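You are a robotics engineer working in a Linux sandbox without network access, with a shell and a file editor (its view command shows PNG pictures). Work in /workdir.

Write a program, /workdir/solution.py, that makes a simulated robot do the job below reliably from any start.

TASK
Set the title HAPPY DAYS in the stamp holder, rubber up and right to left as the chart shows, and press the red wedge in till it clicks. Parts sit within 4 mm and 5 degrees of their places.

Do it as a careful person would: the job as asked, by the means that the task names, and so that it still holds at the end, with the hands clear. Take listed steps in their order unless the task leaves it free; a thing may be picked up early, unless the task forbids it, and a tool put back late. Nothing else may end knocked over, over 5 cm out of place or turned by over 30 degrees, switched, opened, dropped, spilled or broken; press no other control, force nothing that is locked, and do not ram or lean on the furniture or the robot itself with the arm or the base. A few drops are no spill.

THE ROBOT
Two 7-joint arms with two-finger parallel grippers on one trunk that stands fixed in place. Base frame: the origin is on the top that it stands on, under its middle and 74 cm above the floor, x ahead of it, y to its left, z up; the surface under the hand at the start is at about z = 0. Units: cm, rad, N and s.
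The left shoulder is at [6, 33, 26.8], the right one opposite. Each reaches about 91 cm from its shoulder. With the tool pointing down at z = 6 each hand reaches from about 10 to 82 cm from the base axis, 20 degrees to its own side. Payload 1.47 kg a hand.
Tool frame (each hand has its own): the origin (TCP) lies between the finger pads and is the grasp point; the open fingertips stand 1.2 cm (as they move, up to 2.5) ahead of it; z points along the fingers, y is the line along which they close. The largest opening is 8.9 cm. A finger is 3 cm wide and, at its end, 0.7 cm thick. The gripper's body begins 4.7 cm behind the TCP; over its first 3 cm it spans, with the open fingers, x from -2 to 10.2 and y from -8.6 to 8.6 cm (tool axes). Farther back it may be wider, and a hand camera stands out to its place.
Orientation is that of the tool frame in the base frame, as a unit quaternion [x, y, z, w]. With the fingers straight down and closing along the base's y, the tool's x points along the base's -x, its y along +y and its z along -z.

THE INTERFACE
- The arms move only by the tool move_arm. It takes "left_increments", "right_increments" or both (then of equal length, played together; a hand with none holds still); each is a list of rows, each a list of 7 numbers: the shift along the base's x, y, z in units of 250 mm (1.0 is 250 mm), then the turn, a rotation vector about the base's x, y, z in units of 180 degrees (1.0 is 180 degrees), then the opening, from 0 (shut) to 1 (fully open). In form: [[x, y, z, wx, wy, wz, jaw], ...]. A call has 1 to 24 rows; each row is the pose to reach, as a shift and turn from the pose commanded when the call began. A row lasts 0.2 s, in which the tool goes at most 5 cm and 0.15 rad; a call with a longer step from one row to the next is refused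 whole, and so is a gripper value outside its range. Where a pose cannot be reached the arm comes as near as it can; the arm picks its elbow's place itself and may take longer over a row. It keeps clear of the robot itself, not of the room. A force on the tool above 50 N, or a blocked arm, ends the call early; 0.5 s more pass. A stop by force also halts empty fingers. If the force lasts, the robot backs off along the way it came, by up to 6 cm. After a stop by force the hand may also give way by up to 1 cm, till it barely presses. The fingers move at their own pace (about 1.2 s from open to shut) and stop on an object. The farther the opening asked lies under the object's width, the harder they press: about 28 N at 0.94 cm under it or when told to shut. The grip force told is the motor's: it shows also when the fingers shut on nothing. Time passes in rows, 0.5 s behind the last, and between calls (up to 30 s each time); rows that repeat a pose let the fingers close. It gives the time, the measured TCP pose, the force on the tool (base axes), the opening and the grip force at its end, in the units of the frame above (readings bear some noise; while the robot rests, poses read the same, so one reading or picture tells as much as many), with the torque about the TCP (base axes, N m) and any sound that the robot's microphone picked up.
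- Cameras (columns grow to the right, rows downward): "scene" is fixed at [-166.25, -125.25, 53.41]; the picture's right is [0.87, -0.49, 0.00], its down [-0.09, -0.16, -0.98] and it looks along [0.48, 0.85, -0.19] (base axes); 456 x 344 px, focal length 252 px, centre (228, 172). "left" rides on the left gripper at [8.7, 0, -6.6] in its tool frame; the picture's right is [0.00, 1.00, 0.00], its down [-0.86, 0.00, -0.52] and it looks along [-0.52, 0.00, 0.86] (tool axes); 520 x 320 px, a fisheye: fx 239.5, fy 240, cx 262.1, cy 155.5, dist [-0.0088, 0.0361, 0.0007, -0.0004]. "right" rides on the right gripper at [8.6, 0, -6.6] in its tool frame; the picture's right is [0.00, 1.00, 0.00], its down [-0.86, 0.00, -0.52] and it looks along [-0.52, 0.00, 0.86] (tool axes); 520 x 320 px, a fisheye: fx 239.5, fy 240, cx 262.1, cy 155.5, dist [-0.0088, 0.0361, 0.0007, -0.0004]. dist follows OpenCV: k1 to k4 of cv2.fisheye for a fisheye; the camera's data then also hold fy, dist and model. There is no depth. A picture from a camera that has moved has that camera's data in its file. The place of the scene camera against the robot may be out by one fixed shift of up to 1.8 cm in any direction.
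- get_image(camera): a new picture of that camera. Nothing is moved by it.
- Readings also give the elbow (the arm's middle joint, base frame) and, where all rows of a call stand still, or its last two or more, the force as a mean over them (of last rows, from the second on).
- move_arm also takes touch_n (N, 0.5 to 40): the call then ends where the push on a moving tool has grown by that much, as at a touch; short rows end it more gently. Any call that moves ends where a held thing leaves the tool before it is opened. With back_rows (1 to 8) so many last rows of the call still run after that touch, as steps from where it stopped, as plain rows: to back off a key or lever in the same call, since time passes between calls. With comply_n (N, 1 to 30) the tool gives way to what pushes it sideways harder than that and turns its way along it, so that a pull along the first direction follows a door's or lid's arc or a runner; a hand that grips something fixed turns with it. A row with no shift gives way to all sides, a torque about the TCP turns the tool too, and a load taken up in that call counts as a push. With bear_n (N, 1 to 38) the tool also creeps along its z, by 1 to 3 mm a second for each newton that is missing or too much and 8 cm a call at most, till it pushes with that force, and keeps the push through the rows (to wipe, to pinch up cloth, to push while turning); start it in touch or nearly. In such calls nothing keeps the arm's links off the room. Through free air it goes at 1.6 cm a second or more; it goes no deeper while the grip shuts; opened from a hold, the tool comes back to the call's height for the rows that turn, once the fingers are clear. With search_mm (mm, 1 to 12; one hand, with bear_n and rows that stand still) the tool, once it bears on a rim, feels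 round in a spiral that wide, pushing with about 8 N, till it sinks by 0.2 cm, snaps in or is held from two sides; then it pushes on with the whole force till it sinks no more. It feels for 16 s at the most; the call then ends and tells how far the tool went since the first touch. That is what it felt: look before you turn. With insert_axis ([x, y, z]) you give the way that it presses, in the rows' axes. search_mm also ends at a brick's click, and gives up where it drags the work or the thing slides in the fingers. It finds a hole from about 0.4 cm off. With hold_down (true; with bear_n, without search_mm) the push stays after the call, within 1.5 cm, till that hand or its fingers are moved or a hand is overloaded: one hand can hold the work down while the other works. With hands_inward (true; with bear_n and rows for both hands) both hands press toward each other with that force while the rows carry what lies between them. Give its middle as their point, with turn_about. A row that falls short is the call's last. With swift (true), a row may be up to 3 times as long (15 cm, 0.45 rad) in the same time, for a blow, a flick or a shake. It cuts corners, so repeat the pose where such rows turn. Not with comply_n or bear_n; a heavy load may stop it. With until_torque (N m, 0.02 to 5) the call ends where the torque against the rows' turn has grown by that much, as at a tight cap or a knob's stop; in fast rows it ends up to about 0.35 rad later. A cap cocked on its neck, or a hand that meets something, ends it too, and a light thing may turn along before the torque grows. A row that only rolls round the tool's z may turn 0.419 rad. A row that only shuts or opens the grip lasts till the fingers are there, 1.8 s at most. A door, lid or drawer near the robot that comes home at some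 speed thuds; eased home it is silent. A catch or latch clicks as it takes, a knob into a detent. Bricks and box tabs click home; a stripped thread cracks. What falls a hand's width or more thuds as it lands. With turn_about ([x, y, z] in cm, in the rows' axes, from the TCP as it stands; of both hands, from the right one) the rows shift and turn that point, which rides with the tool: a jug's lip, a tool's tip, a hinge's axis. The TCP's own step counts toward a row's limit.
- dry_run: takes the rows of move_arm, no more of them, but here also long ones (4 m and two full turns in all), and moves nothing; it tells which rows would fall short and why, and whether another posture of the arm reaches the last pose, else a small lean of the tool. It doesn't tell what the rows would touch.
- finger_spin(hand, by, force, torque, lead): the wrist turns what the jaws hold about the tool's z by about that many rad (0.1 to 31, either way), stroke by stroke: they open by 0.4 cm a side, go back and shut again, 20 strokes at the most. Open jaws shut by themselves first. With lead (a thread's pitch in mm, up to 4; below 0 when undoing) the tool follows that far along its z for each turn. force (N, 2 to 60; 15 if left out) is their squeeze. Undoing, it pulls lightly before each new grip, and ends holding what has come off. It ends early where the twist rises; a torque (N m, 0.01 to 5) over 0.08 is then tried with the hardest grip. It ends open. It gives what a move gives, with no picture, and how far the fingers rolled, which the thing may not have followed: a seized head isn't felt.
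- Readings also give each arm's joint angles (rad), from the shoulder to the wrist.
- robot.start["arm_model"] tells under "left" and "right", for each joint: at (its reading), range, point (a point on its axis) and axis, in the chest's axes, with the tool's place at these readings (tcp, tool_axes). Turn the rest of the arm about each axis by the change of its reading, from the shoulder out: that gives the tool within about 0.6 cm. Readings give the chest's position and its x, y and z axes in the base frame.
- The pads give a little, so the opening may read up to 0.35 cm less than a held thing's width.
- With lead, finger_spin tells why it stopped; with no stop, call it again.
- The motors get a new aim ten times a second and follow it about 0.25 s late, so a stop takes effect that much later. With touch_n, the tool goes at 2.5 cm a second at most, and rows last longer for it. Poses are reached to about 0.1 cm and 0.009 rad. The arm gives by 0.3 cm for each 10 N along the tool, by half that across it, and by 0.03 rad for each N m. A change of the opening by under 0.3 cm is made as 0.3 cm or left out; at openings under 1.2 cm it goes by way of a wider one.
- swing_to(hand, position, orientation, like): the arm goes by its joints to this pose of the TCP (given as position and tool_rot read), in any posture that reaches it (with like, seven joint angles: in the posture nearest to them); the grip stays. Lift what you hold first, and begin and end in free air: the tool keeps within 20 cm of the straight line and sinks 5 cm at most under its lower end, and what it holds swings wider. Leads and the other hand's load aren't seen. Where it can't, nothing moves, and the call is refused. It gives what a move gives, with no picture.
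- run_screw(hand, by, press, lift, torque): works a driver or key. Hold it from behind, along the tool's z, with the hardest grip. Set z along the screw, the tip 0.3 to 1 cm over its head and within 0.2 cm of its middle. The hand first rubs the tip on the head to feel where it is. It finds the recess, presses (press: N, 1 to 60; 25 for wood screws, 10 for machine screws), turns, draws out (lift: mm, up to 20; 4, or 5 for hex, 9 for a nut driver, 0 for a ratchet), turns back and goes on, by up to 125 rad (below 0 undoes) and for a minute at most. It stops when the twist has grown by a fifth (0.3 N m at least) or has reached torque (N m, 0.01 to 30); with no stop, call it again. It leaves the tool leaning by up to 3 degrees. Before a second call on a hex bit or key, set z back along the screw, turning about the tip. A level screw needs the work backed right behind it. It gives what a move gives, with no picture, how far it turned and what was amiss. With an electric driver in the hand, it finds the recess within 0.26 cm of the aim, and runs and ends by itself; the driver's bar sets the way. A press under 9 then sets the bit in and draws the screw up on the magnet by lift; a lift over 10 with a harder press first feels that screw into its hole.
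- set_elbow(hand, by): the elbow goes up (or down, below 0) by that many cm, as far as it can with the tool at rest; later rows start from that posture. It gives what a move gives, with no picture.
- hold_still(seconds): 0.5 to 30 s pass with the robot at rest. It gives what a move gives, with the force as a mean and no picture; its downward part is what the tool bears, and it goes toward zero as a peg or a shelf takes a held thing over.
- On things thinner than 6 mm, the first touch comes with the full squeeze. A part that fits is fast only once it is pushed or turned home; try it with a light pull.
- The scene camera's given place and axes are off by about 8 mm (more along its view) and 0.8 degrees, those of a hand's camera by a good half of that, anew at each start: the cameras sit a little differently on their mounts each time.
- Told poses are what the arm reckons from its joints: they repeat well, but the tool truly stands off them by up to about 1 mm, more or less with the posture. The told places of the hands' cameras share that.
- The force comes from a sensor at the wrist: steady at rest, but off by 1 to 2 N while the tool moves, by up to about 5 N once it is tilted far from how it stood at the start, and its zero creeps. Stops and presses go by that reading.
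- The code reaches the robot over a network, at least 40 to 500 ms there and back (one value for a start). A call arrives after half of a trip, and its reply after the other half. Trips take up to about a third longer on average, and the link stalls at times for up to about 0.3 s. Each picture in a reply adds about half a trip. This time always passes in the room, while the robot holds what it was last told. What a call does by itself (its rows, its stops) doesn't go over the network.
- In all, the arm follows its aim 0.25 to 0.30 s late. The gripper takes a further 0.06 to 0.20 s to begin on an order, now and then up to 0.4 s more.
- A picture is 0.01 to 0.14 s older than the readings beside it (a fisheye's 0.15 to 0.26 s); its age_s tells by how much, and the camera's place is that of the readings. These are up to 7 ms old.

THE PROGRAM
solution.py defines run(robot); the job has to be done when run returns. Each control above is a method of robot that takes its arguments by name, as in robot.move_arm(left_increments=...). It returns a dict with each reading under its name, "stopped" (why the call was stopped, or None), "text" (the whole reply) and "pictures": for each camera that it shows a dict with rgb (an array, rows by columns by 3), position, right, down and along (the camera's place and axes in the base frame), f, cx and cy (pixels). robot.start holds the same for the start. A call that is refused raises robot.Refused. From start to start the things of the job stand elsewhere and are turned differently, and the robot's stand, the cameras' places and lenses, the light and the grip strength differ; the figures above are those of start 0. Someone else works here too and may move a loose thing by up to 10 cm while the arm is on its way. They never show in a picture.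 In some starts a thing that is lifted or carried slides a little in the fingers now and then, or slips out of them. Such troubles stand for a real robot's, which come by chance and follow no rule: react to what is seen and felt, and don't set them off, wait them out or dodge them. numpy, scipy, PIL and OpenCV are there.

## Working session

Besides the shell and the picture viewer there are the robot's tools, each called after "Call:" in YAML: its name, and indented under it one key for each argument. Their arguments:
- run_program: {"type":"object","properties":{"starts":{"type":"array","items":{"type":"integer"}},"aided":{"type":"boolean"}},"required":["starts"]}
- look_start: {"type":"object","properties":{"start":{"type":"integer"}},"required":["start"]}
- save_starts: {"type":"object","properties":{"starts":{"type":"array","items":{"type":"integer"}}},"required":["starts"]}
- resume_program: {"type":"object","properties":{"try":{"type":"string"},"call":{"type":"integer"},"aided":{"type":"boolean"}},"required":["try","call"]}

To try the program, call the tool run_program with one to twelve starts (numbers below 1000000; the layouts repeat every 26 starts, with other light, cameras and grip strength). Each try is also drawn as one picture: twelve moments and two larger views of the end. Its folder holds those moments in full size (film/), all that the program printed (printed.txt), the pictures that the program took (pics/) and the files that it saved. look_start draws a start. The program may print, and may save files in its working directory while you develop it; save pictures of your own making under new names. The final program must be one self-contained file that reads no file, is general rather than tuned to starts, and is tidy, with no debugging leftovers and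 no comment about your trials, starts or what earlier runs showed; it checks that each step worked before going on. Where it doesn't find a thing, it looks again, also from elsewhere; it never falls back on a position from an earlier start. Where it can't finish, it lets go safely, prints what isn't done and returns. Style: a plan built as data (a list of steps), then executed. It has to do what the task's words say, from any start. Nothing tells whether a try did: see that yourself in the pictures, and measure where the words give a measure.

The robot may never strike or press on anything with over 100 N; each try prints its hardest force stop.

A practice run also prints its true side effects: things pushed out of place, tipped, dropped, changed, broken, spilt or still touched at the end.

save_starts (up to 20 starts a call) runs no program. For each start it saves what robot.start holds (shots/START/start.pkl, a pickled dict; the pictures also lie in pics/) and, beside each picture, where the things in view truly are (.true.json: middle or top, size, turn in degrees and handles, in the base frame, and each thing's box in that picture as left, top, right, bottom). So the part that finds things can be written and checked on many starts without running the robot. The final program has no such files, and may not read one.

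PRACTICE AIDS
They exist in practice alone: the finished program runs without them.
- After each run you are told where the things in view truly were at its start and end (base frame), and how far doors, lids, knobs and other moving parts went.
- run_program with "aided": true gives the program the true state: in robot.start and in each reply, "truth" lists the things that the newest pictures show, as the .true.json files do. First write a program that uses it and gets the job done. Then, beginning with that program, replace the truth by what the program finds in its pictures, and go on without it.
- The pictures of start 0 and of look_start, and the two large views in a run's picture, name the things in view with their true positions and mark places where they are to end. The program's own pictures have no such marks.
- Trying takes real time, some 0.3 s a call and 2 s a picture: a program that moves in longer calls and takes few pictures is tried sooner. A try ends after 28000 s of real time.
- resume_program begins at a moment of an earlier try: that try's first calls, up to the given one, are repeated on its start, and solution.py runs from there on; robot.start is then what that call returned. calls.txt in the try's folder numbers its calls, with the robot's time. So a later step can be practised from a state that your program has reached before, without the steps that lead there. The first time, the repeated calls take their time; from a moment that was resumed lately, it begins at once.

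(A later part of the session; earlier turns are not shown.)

View /workdir/o.png

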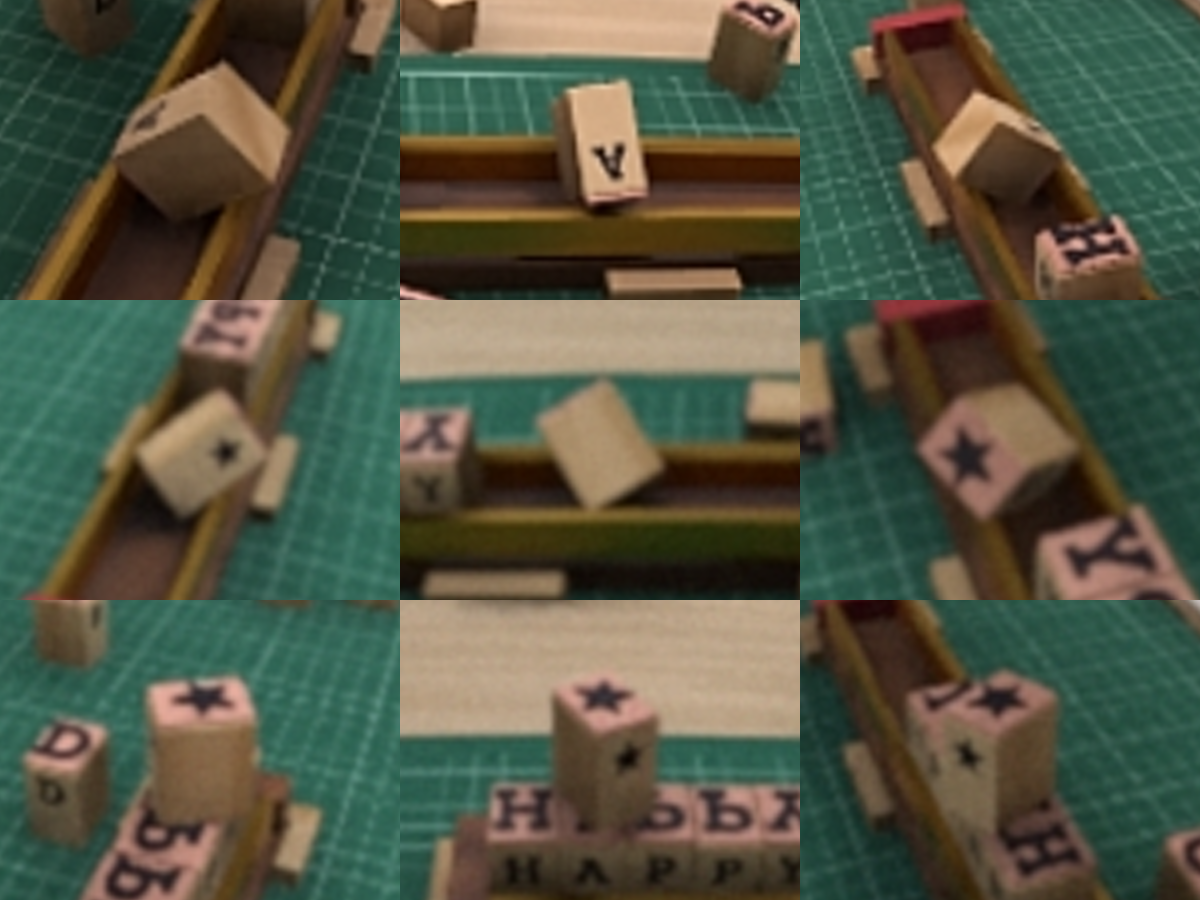

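```bash
cd /workdir && wc -l src/[a-z]_*.py && cat src/f_plan.py
```

```text
  170 src/a_geo.py
   58 src/b_kin.py
   34 src/c_glyphs.py
  107 src/c_shapes.py
  311 src/d_view.py
  357 src/e_scene.py
  236 src/f_plan.py
  131 src/g_rig.py
  415 src/h_job.py
   27 src/z_dev.py
 1846 total


# ---------------------------------------------------------------- planning

BASE_RADIUS, MAST_RADIUS = 7.8, 7.0
ENTRY_GAP = 0.6
HOVER = 4.0
PARKED = {"left": 155, "right": -155}


def skin(low, high, step):
    points = lattice(*[np.linspace(a, b, int(np.ceil((b - a) / step)) + 1) for a, b in zip(low, high)])
    return points[(np.isclose(points, low) | np.isclose(points, high)).any(1)]


@lru_cache(maxsize=None)
def hand_points(opening):
    """Points on the hand and wrist in the tool frame, and the room that each of them needs."""
    wide = min(opening / 2 + 5.6, 8.6)
    groups = [(skin(*box, step), need) for box, (step, need)
              in zip(finger_boxes(opening), 2 * [(0.38, 0.12), (0.5, 0.15), (1.0, 0.3), (1.3, 0.4)])]
    groups += [(skin(*box, 1.3), 0.6) for box in (((-1.2, -wide, -11), (1.2, wide, -5.5)),
                                                  ((6.0, -2.5, -9), (10.2, 2.5, -4.7)),
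                                                  ((3.0, -2.5, -14), (10.0, 2.5, -9)))]
    ring = np.array([turn("z", angle)[:, 0] for angle in range(0, 360, 20)])
    groups += [(ring * (4.2 if back < 15 else 5.0) - back * UP, 0.6) for back in np.arange(7.7, 32, 2.0)]
    return np.vstack([points for points, _ in groups]), np.concatenate([np.full(len(p), need) for p, need in groups])


@dataclass
class Move:
    """One hand takes a part at pick and sets it down so that it has the pose goal."""

    hand: str
    part: Part
    pick: np.ndarray
    width: float
    opening: float
    goal: np.ndarray = None

    @property
    def place(self):
        return self.goal @ inv(self.part.pose) @ self.pick


def slot_pose(holder, index):
    """Where the part with this number belongs, counted from the holder's right end."""
    if index < len(TITLE):
        return holder @ pose((CHANNEL_HALF[0] - STAMP[0] * (index + 0.5), 0, FLOOR_Z - MAT_Z + STAMP[2] / 2))
    return holder @ pose((-STAMP[0] * index / 2, 0, FLOOR_Z - MAT_Z + WEDGE[2] / 2))


def entry_pose(holder, index):
    """Where it is lowered: a stamp goes in clear of its neighbour and is then slid home."""
    return slot_pose(holder, index) @ pose((-ENTRY_GAP if index < len(TITLE) else 0, 0, 0))


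def in_place(t, slot):
    return apart(t[:3, 3], slot[:3, 3]) < 0.35 and t[:3, 0] @ slot[:3, 0] > np.cos(np.radians(5))


def row_grasps(part):
    """Grips from above that leave the face toward the neighbour in the row free: (cost, pick, width, opening)."""
    width, depth = part.size[1], 1.35 if part.name == "wedge" else 1.45
    tcp = (part.size[0] / 2 - 0.2 - PAD_HALF, 0, part.size[2] / 2 - depth + tip_ahead(width))
    return [(cost, part.pose @ pose(tcp, tool_rot(yaw)), width, width + spare)
            for yaw in (0, 180) for cost, spare in ((0.0, 1.2), (0.8, 0.7))]


def any_grasps(part, pitches=(0, 12, -12, -22, -28, 25, 40, 55, 66), offsets=(0, 0.5, -0.5, 1, -1, 1.5, -1.5)):
    """Grips across either level axis of a part, at many leans and offsets: (cost, pick, width, opening)."""
    *level, vertical = np.argsort(np.abs(part.pose[2, :3]))
    down = -part.pose[:3, vertical] * np.sign(part.pose[2, vertical])
    top = part.at - down * part.size[vertical] / 2
    for axis, sign in itertools.product(level, (1, -1)):
        across, width = sign * part.pose[:3, axis], part.size[axis]
        square = np.array([np.cross(across, down), across, down]).T
        face = apply(part.pose, lattice(*[[0] if k == axis else np.arange(0.05, size, 0.1) - size / 2
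                                          for k, size in enumerate(part.size)]))
        for pitch, offset, short in itertools.product(pitches, offsets, (0.0, 0.5)):
            rot = square @ turn("y", pitch)
            depth = min(1.5, part.size[vertical] - 0.25 - PAD_HALF * abs(np.sin(np.radians(pitch)))) - short
            pick = pose(top + square @ (offset, 0, depth) - tip_ahead(width) * rot[:, 2], rot)
            on_pad = apply(inv(pick), face)
            area = 0.01 * ((np.abs(on_pad[:, 0]) < PAD_HALF) & (on_pad[:, 2] < tip_ahead(width))).sum()
            if area > 0.8:
                cost = abs(pitch) / 60 + abs(offset) / 5 + max(0.0, 2.6 - area) + 3 * abs(across[2])
                yield from ((cost + extra, pick, width, width + spare) for extra, spare in ((0.0, 1.2), (0.8, 0.7)))


def view_pose(target, distance, yaw, pitch):
    """The tool pose from which its camera looks straight at a point."""
    rot = tool_rot(yaw, pitch)
    return pose(np.asarray(target) - rot @ (distance * CAMERA_ALONG + CAMERA_AT), rot)


class Bench:
    """What is known of the bench, and which poses of the hands are safe on it."""

    def __init__(self, arms):
        self.arms, self.fixtures = arms, None
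        self.parts, self.row, self.barred = [], [], []
        self.columns = [(arm.shoulder[:2], BASE_RADIUS) for arm in arms.values()] + [(np.zeros(2), MAST_RADIUS)]

    def merge(self, seen):
        """Take newly seen parts in, in place of known ones that they contradict."""
        for part in seen:
            there = [old for old in self.parts if overlaps(part, [old.solid]) or part.name == old.name == "wedge"]
            if not any(old.checked and old.name == part.name and np.linalg.norm(old.at - part.at) < 0.4 for old in there):
                self.parts = [old for old in self.parts if old not in there] + [part]

    def solids(self, *without):
        """Everything to keep off; before the first look, a slab as high as anything on the bench."""
        if self.fixtures is None:
            return [solid(np.eye(4), (0, -99, -9), (99, 99, 14.5))]
        around = [solid(np.eye(4), (-99, -99, -9), (99, 99, 0)), solid(self.fixtures["board"], (-99, 25.5, -9), (99, 99, 99))]
        loose = [part.solid for part in self.parts + self.row if part not in without]
        return around + fixture_solids(self.fixtures) + loose

    def room(self, tool, opening, solids, load=(), off_robot=0.0):
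        """The spare room in cm around a hand, and around points of a load given in its frame."""
        points, need = hand_points(round(float(opening), 1))
        points, need = apply(tool, np.vstack([points, *load])), np.r_[need, np.zeros(len(load))]
        off_columns = min(np.hypot(*(points[:, :2] - at).T).min() - radius for at, radius in self.columns)
        return min((distances(points, solids) - need).min(), off_columns - off_robot)

    def posture(self, hand, tool):
        """Joint angles for a tool pose that keep the forearm's end off the robot and the bench, or None."""
        for q in self.arms[hand].postures(tool):
            wrist = self.arms[hand].forward(q)[1][5]
            if wrist[2] > 8.5 and all(apart(wrist, at) > radius + 4.5 or wrist[2] > 42 for at, radius in self.columns):
                return q
        return None

    def strain(self, hand, tool):
        """A cost for working cramped or stretched."""
        reach = apart(tool[:3, 3] - 24 * tool[:3, 2], self.arms[hand].shoulder)
        return max(0.0, (22 - reach) / 10, (reach - 63) / 10)

    def workable(self, hand, tool):
        if any(hand == other and apart(tool[:3, 3], t[:3, 3]) < 2 and np.linalg.norm(angle_of(tool[:3, :3] @ t[:3, :3].T)) < 0.08
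               for other, t in self.barred):
            return False
        return all(self.posture(hand, t) is not None for t in (tool, shifted(tool, HOVER * UP)))

    def fits(self, tool, opening, solids):
        return all(self.room(shifted(tool, up * UP), opening, solids) > 0 for up in (0, HOVER))

    def plan(self, part, grasps, goals, active):
        """The safest move that takes a part by one of the grasps to one of the goals, or None."""
        if not goals:
            return None
        solids, options = self.solids(part), []
        for cost, pick, width, opening in grasps:
            place = Move(None, part, pick, width, opening, goals[0]).place
            if place[2, 2] < -0.25 and self.room(place, opening, [solid(np.eye(4), (-99, -99, -9), (99, 99, MAT_Z))]) > 0.1:
                room = self.room(pick, opening, solids)
                options += [(cost + 4 * max(0.0, 0.35 - room) + self.strain(hand, pick) + 0.3 * (hand != active),
                             Move(hand, part, pick, width, opening)) for hand in HANDS if room > 0]
        for _, move in sorted(options, key=lambda option: option[0]):
            if self.fits(move.pick, move.opening, solids) and self.workable(move.hand, move.pick) and self.aim(move, goals):
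                return move
        return None

    def aim(self, move, goals):
        """Give a move the first of the goals at which its hand has room."""
        solids = self.solids(move.part)
        for move.goal in goals:
            if self.fits(move.place, move.opening, solids) and self.workable(move.hand, move.place):
                return True
        return False

    def spots(self, part, rot):
        """Poses for a part at free places on the mat, the nearest first."""
        board = self.fixtures["board"]
        places = apply(board, lattice(np.arange(-38, 39, 2), np.arange(-12.5, 8, 2), [0.6]))
        others = [box for box in self.solids(part) if box[0][2, 3] > MAT_Z]
        free = (distances(places, others, 9.0) > 4.4) & (distances(places, fixture_solids(self.fixtures)[:1], 9.0) > 8.5)
        places = [place for place in places[free] if all(apart(place, at) > 25 for at, _ in self.columns)]
        chosen = []
        for place in sorted(places, key=lambda place: apart(place, part.at)):
            if all(apart(place, other) > 3.5 for other in chosen):
                chosen.append(place)
        poses = [resting(part.size, place, turn("z", yaw) @ rot, MAT_Z)
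                 for place in chosen[:8] for yaw in sorted(range(-135, 181, 45), key=abs)]
        solids = self.solids(part)
        return [t for t in poses if self.handy(Part(part.name, t), solids)]

    def handy(self, part, solids):
        """Whether a part could be gripped with ease for the row or, if it lies, for standing it up."""
        grasps = row_grasps(part) if part.upright else any_grasps(part, (-22,), (0,))
        return any(pick[:3, 2] @ part.pose[:3, 2] < -0.3 and self.room(pick, opening, solids) > 0.1
                   and any(self.strain(hand, pick) == 0 and self.workable(hand, pick) for hand in HANDS)
                   for _, pick, width, opening in grasps if opening > width + 1)

    def to_row(self, part, active):
        """The move that puts a part next in the row, if it can be taken for that as it stands."""
        if not (part.upright and part.sure):
            return None
        return self.plan(part, row_grasps(part), [entry_pose(self.fixtures["holder"], len(self.row))], active)

    def to_spot(self, part, active):
        """The move to a free place that leaves a part upright, or else as near to it as can be."""
        grasps = list(any_grasps(part))
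        sides = sorted([*np.eye(3), *-np.eye(3)], key=lambda side: -part.pose[2, :3] @ side)[:5]
        if part.sure and not part.upright:
            sides = sorted((side for side in sides if side[2] >= 0), key=lambda side: -side[2])
        else:
            sides = sides[:1]
        moves = (self.plan(part, grasps, self.spots(part, tipped_up(part.pose[:3, :3], side)), active) for side in sides)
        return next(filter(None, moves), None)

    def in_the_way(self):
        """Loose parts in the holder's channel, or so near it that the fingers would meet them."""
        lane = solid(self.fixtures["holder"], (-12, -2.8, 1.2), (12, 2.8, 9))
        return [part for part in self.parts if distances(apply(part.pose, skin(-part.size / 2, part.size / 2, 0.6)), [lane]).min() < 0]

    def in_the_open(self, hand, q):
        """A posture like q, but with the hand upright on a ring about the shoulder where it can swing and turn."""
        arm = self.arms[hand]
        now = arm.forward(q)[0][:3, 3]
        ring = [arm.shoulder + turn("z", angle) @ (35, 0, 0) for angle in range(-165, 166, 5)]
        at = min((at for at in ring if apart(at, (0, 0)) > 24), key=lambda at: apart(at, now))
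        tool = pose((*at[:2], max(now[2], 21)), tool_rot(heading(arm.shoulder - at)))
        return np.r_[next(arm.postures(tool), q)[:6], np.clip(q[6], -ROLL_LIMIT, ROLL_LIMIT)]

    def viewpoint(self, target, distance, yaw, active):
        """A hand and a tool pose for looking at a point, toward yaw as nearly as can be; or None."""
        solids = self.solids()
        hands = sorted(HANDS, key=lambda hand: hand != active)
        choices = itertools.product(hands, (0, 20, -20, 40, -40, 65, -65, 90, -90), (-14, -4, 8, 20))
        for hand, off, pitch in sorted(choices, key=lambda c: 50 * (c[0] != active) + abs(c[1]) + 1.5 * c[2]):
            tool = view_pose(target, distance, yaw + off, pitch)
            if self.room(tool, OPEN, solids, off_robot=2.0) > 1.0 and self.workable(hand, tool):
                return hand, tool
        return None
```

```bash
cd /workdir && cat src/h_job.py
```

```text
# ----------------------------------------------------------------- the job

# Where the left hand looks for an overview (x, y, distance, yaw, pitch); the right hand mirrors it.
OVERVIEWS = (
    ((31, 33, 31, -50, 20), (29, 14, 29, -90, 5), (26, 24, 31, 180, 10),
     (29, 38, 29, 85, 5), (31, 24, 31, 15, 20), (28, 4, 30, 0, 25)),
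    ((40, 32, 31, -70, 5), (22, 6, 30, -130, 0), (18, 22, 31, 150, 0),
     (32, 46, 31, 60, 10), (38, 18, 31, -20, 15), (24, 2, 30, 170, 15)),
)
TRIES = 24


class Job:
    """The steps of the plan; each one checks its outcome and goes on until that is right."""

    def __init__(self, robot):
        self.rig = Rig(robot)
        self.bench = self.rig.bench
        self.overviews = itertools.cycle(OVERVIEWS)
        self.felt_off = dict.fromkeys(HANDS, 0.0)  # how far beside its seen place each hand has felt the channel

    # -- looking

    def survey(self):
        """Look over the whole bench, and again from elsewhere if something is missing."""
        views = []
        for _ in OVERVIEWS:
            views += self.overview(next(self.overviews))
            if self.read_bench(views):
                return
        if self.bench.fixtures is None:
            raise Unfinished("the board with the holder was not found")

    def overview(self, looks):
        rig, views = self.rig, []
        for hand in sorted(HANDS, key=lambda hand: hand != rig.active):
            rig.use(hand)
            rig.set_jaws(OPEN)
            side = 1 if hand == "left" else -1
            for x, y, distance, yaw, pitch in looks:
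                with contextlib.suppress(Setback):
                    rig.travel(view_pose((x, side * y, 2), distance, side * yaw, pitch))
                    views.append(rig.look())
        return views

    def read_bench(self, views):
        """Find everything in the views; tells whether all that is still needed was found."""
        rig, bench = self.rig, self.bench
        if bench.fixtures is None:
            rig.mounts = fit_mounts(views) or {}
            for view in views:
                view.remount(rig.mounts.get(view.hand))
            bench.fixtures = find_fixtures(views) if rig.mounts else None
            if bench.fixtures is None:
                return False
        for view in views:
            view.screens = fixture_solids(bench.fixtures)[:1]
        area = Plan((2, -64), (60, 64), 0.2)
        bench.parts = self.loose(find_wedge(views, bench.fixtures, area) + upright_stamps(views, bench.fixtures))
        missing = Counter(ROW[len(bench.row):]) - Counter(part.name for part in bench.parts)
        fallen = fallen_stamps(views, bench.fixtures, bench.parts + bench.row, area) if missing else []
        bench.parts += fallen
        log("bench", [(p.name, p.at.round(1).tolist(), int(p.sure)) for p in bench.parts], bench.fixtures["holder"][:2, 3], missing)  #DEV
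        return "wedge" not in missing and len(fallen) >= sum(missing.values())

    def loose(self, parts):
        return thinned([(0, part) for part in parts], self.bench.row)

    def views_of(self, point, distance, yaws):
        views = []
        for yaw in yaws:
            found = self.bench.viewpoint(point, distance, yaw, self.rig.active)
            if found and all(np.linalg.norm(found[1] - view.tool) > 2 for view in views):
                with contextlib.suppress(Setback):
                    self.rig.use(found[0])
                    self.rig.travel(found[1])
                    if self.rig.width() < OPEN - 1:
                        self.rig.set_jaws(OPEN)
                    views.append(self.rig.look())
        return views

    def inspect(self, part):
        """Look closely at a part from the sides that show its way round, and note what stands there."""
        bench = self.bench
        toward = heading(part.pose[:3, int(part.name == "wedge")] if abs(part.pose[2, 2]) > 0.7 else part.pose[:3, 2])
        sides = (0, 180) if part.upright and part.name in OUTLINES else (0, 90, 180)
        views = self.views_of(part.at, 20, [toward + side for side in sides])
        if len(views) < 2:
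            views += self.views_of(part.at, 24, [toward - 90, toward + 90])
        part.checked = True
        if len(views) < 2:
            return
        bench.parts.remove(part)
        self.note(views, part.at, 4.0)
        seen = next((other for other in bench.parts if apart(other.at, part.at) < 1.2), None)
        if seen is None and part.name != "?":
            self.look_around(part.at)
        elif seen and seen.upright and seen.name in TITLE:
            agreement = seen.pose[:3, 0] @ part.pose[:3, 0]
            seen.add_lead(part.lead * agreement if seen.name == part.name and abs(agreement) > 0.96 else 0)
            self.tell_way_round(seen)

    def tell_way_round(self, part):
        """Look at a nearly symmetric letter from more and more sides till it is clear where its head is."""
        for side in (20, -20, 40, -40):
            if part.lead < 0.0035:
                toward = heading(part.pose[:3, 0]) + side
                for view in self.views_of(part.at, 17, (toward + 180, toward)):
                    part.add_lead(lead_of([view], part) / 2)
                log("way round", round(heading(part.pose[:3, 0])), round(part.lead, 4), versus(part.name, part.pose))  #DEV

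    def note(self, views, centre, reach):
        """Bring the known parts around a point up to date from views of it."""
        bench, area = self.bench, Plan(centre - reach, centre + reach, 0.2)
        seen = [part for part in upright_stamps(views, bench.fixtures) if apart(part.at, centre) < reach + 9]
        seen = self.loose(find_wedge(views, bench.fixtures, area) + seen)
        if all(apart(part.at, centre) > 1.2 for part in seen):
            seen += fallen_stamps(views, bench.fixtures, seen + bench.row, area)
        for part in seen:
            part.checked = part.checked or apart(part.at, centre) < 1.2
        log("noted", [(p.name, p.at.round(2).tolist(), round(heading(p.pose[:3, 0])), round(p.pose[2, 2], 2), int(p.sure), int(p.checked)) for p in seen if apart(p.at, centre) < reach + 1], LAST.pop('read', ''), LAST.pop('wedge', ''))  #DEV
        bench.merge(seen)

    def look_around(self, point):
        """Search near where a part was last known."""
        self.note(self.views_of((*point[:2], 2), 28, (-70, 180, 70)), point, 13.0)

    # -- setting a part

    def fill_row(self, count):
        """Set parts till the row holds so many."""
        row = self.bench.row
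        for _ in range(TRIES * (count - len(row))):
            name = ROW[len(row)]
            try:
                self.advance(name)
            except Setback as trouble:
                print(f"{name}: {trouble}")
                self.recover()
            if len(row) == count:
                return
        if len(row) < count:
            raise Unfinished(f"{ROW[len(row)]} could not be set")

    def advance(self, name):
        """Do the next useful thing for a part: find it, inspect it, free it, stand it up or set it."""
        bench, active = self.bench, self.rig.active
        wanted = [part for part in bench.parts if part.name == name]
        unread = [part for part in bench.parts if part.name == "?" and name != "wedge"]
        parts = bench.in_the_way() or wanted or unread
        if not parts:
            return self.survey()
        for move in (bench.to_row(part, active) for part in parts if part.checked and part.name == name):
            if move:
                return self.put_in_row(move)
        parts.sort(key=lambda part: not part.upright)
        to_come = (*ROW[len(bench.row):], "?")
        crowding = [other for other in bench.parts if other not in parts and other.name in to_come and apart(other.at, parts[0].at) < 9]
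        for part in parts + crowding:
            if not part.checked:
                return self.inspect(part)
            move = bench.to_spot(part, active)
            if move:
                return self.put_aside(move)
        return self.survey()

    def pick_up(self, move):
        """Check from just above that the part is still there, then grip and lift it."""
        rig, bench, part = self.rig, self.bench, move.part
        log("PICK", part.name, move.hand, part.at.round(2), "w", move.width, "open", round(move.opening, 1), "pitch", round(np.degrees(np.arcsin(move.pick[2, 0]))), "goal", move.goal[:3, 3].round(1))  #DEV
        rig.use(move.hand)
        if abs(rig.width() - move.opening) > 0.2:
            rig.set_jaws(move.opening)
        rig.travel(shifted(move.pick, HOVER * UP))
        view = rig.look()
        t = confirmed(view, part)
        bench.parts.remove(part)
        bench.merge([other for other in self.loose(upright_stamps([view], bench.fixtures))
                     if apart(other.at, part.at) < 12 and (t is None or apart(other.at, part.at) > 1.5)])
        if t is None:
            self.look_around(part.at)
            raise Setback("it is no longer where it was seen")
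        log("hover", (t[:3, 3] - part.at).round(2), round(np.degrees(angle_of(t[:3, :3] @ part.pose[:3, :3].T)[2]), 1), versus(part.name, t))  #DEV
        move.pick, part.pose = t @ inv(part.pose) @ move.pick, t
        bench.parts.append(part)
        if bench.room(move.pick, move.opening, bench.solids(part)) < -0.08:
            raise Setback("there is no room for the fingers")
        if not rig.in_reach(move.pick) or rig.glide(move.pick, 0.5, touch_n=4):
            bench.barred.append((move.hand, move.pick))
            part.checked = False
            raise Setback("the fingers did not get down beside it")
        rig.set_jaws(0)
        if abs(rig.width() - move.width) > 0.4:
            part.checked = False
            rig.set_jaws(move.opening)
            raise Setback("the grip missed")
        bench.parts.remove(part)
        rig.load = replace(part, pose=inv(move.pick) @ part.pose, checked=False)
        rig.rise(max(HOVER, MAT_Z + STAMP[2] + 1.0 - part.corners[:, 2].min()))
        self.check_grip(move)

    def check_grip(self, move):
        if abs(self.rig.width() - move.width) > 0.6:
            raise Setback("it slipped out of the fingers")

    def held(self):
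        return replace(self.rig.load, pose=self.rig.tool() @ self.rig.load.pose)

    def measure_load(self):
        """See how the held part sits in the fingers now."""
        part = self.held()
        t, fit = held_pose(self.rig.look(), part)
        log("held", (t[:3, 3] - part.at).round(2), round(np.degrees(angle_of(t[:3, :3] @ part.pose[:3, :3].T) @ self.rig.tool()[:3, 1]), 1), round(fit, 2), versus(part.name, part.pose))  #DEV
        moved = np.linalg.norm(t[:3, 3] - part.at) > 0.2 or np.linalg.norm(angle_of(t[:3, :3] @ part.pose[:3, :3].T)) > 0.09
        if moved and fit > 0.85:
            self.rig.load.pose = inv(self.rig.tool()) @ t

    def let_go(self, opening):
        """Open the fingers and rise; gives the part as it was left."""
        part, self.rig.load = self.held(), None
        self.rig.set_jaws(opening)
        self.rig.rise(HOVER + 0.5)
        return part

    def put_aside(self, move):
        self.pick_up(move)
        self.set_down(move)

    def set_down(self, move):
        """Lower the held part onto its free place till it touches."""
        rig = self.rig
        rig.travel(shifted(move.place, HOVER * UP))
        self.check_grip(move)
        if rig.load.name != "?":
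            self.measure_load()
        place = move.goal @ inv(rig.load.pose)
        if not (self.bench.fits(place, move.opening, self.bench.solids()) and self.bench.workable(move.hand, place)):
            place = move.place
        rig.glide(shifted(place, -0.3 * UP), 0.3, touch_n=3)
        self.check_grip(move)
        if rig.tool()[2, 3] - place[2, 3] > 1.1:
            self.bench.parts.append(Part("?", move.goal, False))
            raise Setback("something is in the way on the free place")
        part = self.let_go(move.width + 1.4)
        part.pose = move.goal
        self.bench.parts.append(part)

    def put_in_row(self, move):
        """Lower a part into the channel, slide a stamp home, let go and see that it stands in its place."""
        rig, bench = self.rig, self.bench
        slot = slot_pose(bench.fixtures["holder"], len(bench.row))
        self.pick_up(move)
        rig.travel(shifted(move.place, (STAMP[2] + 1.6) * UP))
        self.lower_in(move)
        if move.part.name != "wedge":
            self.slide_home(move, slot)
        part = self.let_go(move.width + 1.4)
        t = confirmed(rig.look(), Part(part.name, slot))
        log("after", t is not None and apply(inv(slot), t[:3, 3]).round(2), versus(part.name, slot))  #DEV
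        if t is None or not in_place(t, slot):
            bench.parts.append(part)
            raise Setback("it doesn't stand in its place")
        bench.row.append(Part(part.name, slot))

    def lower_in(self, move):
        """Go down between the rails by touch; where the part lands on something, try again a little aside."""
        rig = self.rig
        for along, across in ((0, 0), (0, -0.15), (0, 0.15), (-0.2, 0), (0.12, 0), (0, -0.3), (0, 0.3)):
            self.check_grip(move)
            self.measure_load()
            place = move.goal @ pose((along, self.felt_off[move.hand] + across, 0)) @ inv(rig.load.pose)
            if self.bench.room(place, move.opening, self.bench.solids()) < -0.1:
                raise Setback("it has slid too far in the fingers")
            above = raised(place, rig.tool()[2, 3])
            rig.glide(above)
            if self.feel_down(place, move.goal[:3, 1]):
                self.felt_off[move.hand] = float(np.clip(apply(inv(move.goal), self.held().at)[1], -0.4, 0.4))
                return self.check_grip(move)
            rig.glide(above, 1.5)
        raise Setback("it doesn't go in between the rails")

    def feel_down(self, place, across):
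        """Lower the tool, giving way to a rail's edge that pushes it aside; tells whether it got down."""
        rig = self.rig
        free = rig.force()
        for _ in range(4):
            rig.glide(shifted(place, -0.4 * UP), 0.25, touch_n=5)
            short = rig.tool()[2, 3] - place[2, 3]
            force = rig.force(0.15 * (short > 0.7)) - free
            push = force @ across
            log("lowered", round(short, 2), "push", round(push, 1), round(force[2], 1), "at", round(rig.tool()[0, 3], 2))  #DEV
            if short < 0.7:
                rig.glide(shifted(rig.tool(), 0.1 * UP + np.clip(0.02 * push, -0.1, 0.1) * across))
                return True
            if abs(push) > 0.7:
                place = shifted(place, 0.1 * np.sign(push) * across)
                rig.glide(shifted(place, (short + 0.2) * UP))
            elif force[2] > 1.2:
                break
        return False

    def slide_home(self, move, slot):
        rig, along = self.rig, slot[:3, 0]
        for force in (3, 4, 6):
            to_go = (slot[:3, 3] - self.held().at) @ along
            if to_go > 0.04 * force:
                rig.glide(shifted(rig.tool(), (to_go + 0.6) * along), 0.08, touch_n=force)
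        self.check_grip(move)

    def recover(self):
        """After a setback: get clear, and put down or look for what was being carried."""
        rig, bench = self.rig, self.bench
        lost = self.held() if rig.load and rig.width() < 0.8 else None
        if lost:
            rig.load = None
        if rig.tool()[2, 3] < 11.5:
            rig.glide(raised(rig.tool(), 12), 1.5)
        if lost:
            self.look_around(lost.at)
        for _ in range(3):
            if rig.load:
                part = self.held()
                move = Move(rig.active, part, rig.tool(), rig.width(), rig.width() + 1.2)
                if rig.width() < 0.8:
                    rig.load = None
                elif bench.aim(move, bench.spots(part, squared(part.pose[:3, :3]))):
                    with contextlib.suppress(Setback):
                        self.set_down(move)
        if rig.load:
            raise Unfinished("no place was found to put the held part down")

    # -- finishing

    def misplaced(self):
        """The parts of the row that several looks don't show in their places."""
        unseen = list(self.bench.row)
        for distance, yaw in ((20, 0), (20, 0), (18, 25), (22, -25)):
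            if unseen:
                for view in self.views_of(np.mean([part.at for part in unseen[:6]], 0), distance, [yaw]):
                    seen = [(part, confirmed(view, part)) for part in unseen]
                    log("row", [(part.name, t is not None and apply(inv(part.pose), t[:3, 3]).round(2).tolist()[:2]) for part, t in seen])  #DEV
                    unseen = [part for part, t in seen if t is None or not in_place(t, part.pose)]
        return unseen

    def check_title(self):
        """See that every stamp stands in its place, and set them again from the first that doesn't."""
        row = self.bench.row
        for _ in range(3):
            wrong = self.misplaced()
            if not wrong:
                return
            del row[row.index(wrong[0]):]
            self.look_around(self.bench.fixtures["holder"][:3, 3])
            self.fill_row(len(TITLE))
        raise Unfinished("the title was not seen to stand right")

    def check_locked(self):
        wrong = self.misplaced()
        if wrong:
            raise Unfinished("not seen in place: " + " ".join(part.name for part in wrong))

    def press_wedge(self):
        """Press on the wedge with shut fingers, a little harder each time, till it clicks."""
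        rig, bench, wedge = self.rig, self.bench, self.bench.row[-1]
        touches = [wedge.pose @ pose((-0.25, 0, WEDGE[2] / 2 + tip_ahead(0)), tool_rot(yaw)) for yaw in (90, -90)]
        for hand, touch in itertools.product(sorted(HANDS, key=lambda hand: hand != rig.active), touches):
            if bench.fits(shifted(touch, 0.6 * UP), 0, bench.solids()) and bench.workable(hand, touch):
                rig.use(hand)
                rig.travel(shifted(touch, HOVER * UP))
                rig.set_jaws(0)
                rig.glide(shifted(touch, -0.5 * UP), 0.25, touch_n=3)
                for force in (14, 18, 23):
                    rig.sounds.clear()
                    rig.glide(shifted(touch, -1.3 * UP), 0.07, touch_n=force)
                    seated = rig.tool()[2, 3] - touch[2, 3] < 0.3
                    clicked = any(word in sound for sound in rig.sounds for word in ("snap", "click"))
                    rig.rise(HOVER if clicked and seated else 0.4)
                    if clicked and seated:
                        return
                rig.rise(HOVER)
        raise Unfinished("the wedge was not heard to click")

    def withdraw(self):
        """Leave the working hand open, empty and well above the bench."""
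        rig = self.rig
        if rig.load:
            rig.glide(shifted(rig.tool(), -self.held().corners[:, 2].min() * UP), 0.5, touch_n=3)
            self.let_go(rig.width() + 1.4)
        rig.glide(raised(rig.tool(), 24))
        rig.set_jaws(OPEN)


# Each step: what it achieves, the method that does it, and that method's arguments.
PLAN = [
    ("find the holder and the parts", Job.survey, ()),
    *[(f"set {letter} as number {number}", Job.fill_row, (number,)) for number, letter in enumerate(TITLE, 1)],
    ("check the title", Job.check_title, ()),
    ("put the wedge in behind the title", Job.fill_row, (len(ROW),)),
    ("press the wedge in till it clicks", Job.press_wedge, ()),
    ("check the locked row", Job.check_locked, ()),
]


def run(robot):
    job = Job(robot)
    for number, (_, step, arguments) in enumerate(PLAN):
        log("STEP", _)  #DEV
        try:
            step(job, *arguments)
        except (Unfinished, Setback, robot.Refused) as trouble:
            print(f"Stopped: {trouble}. Not done: " + "; ".join(aim for aim, _, _ in PLAN[number:]))
            break
    job.withdraw()
```

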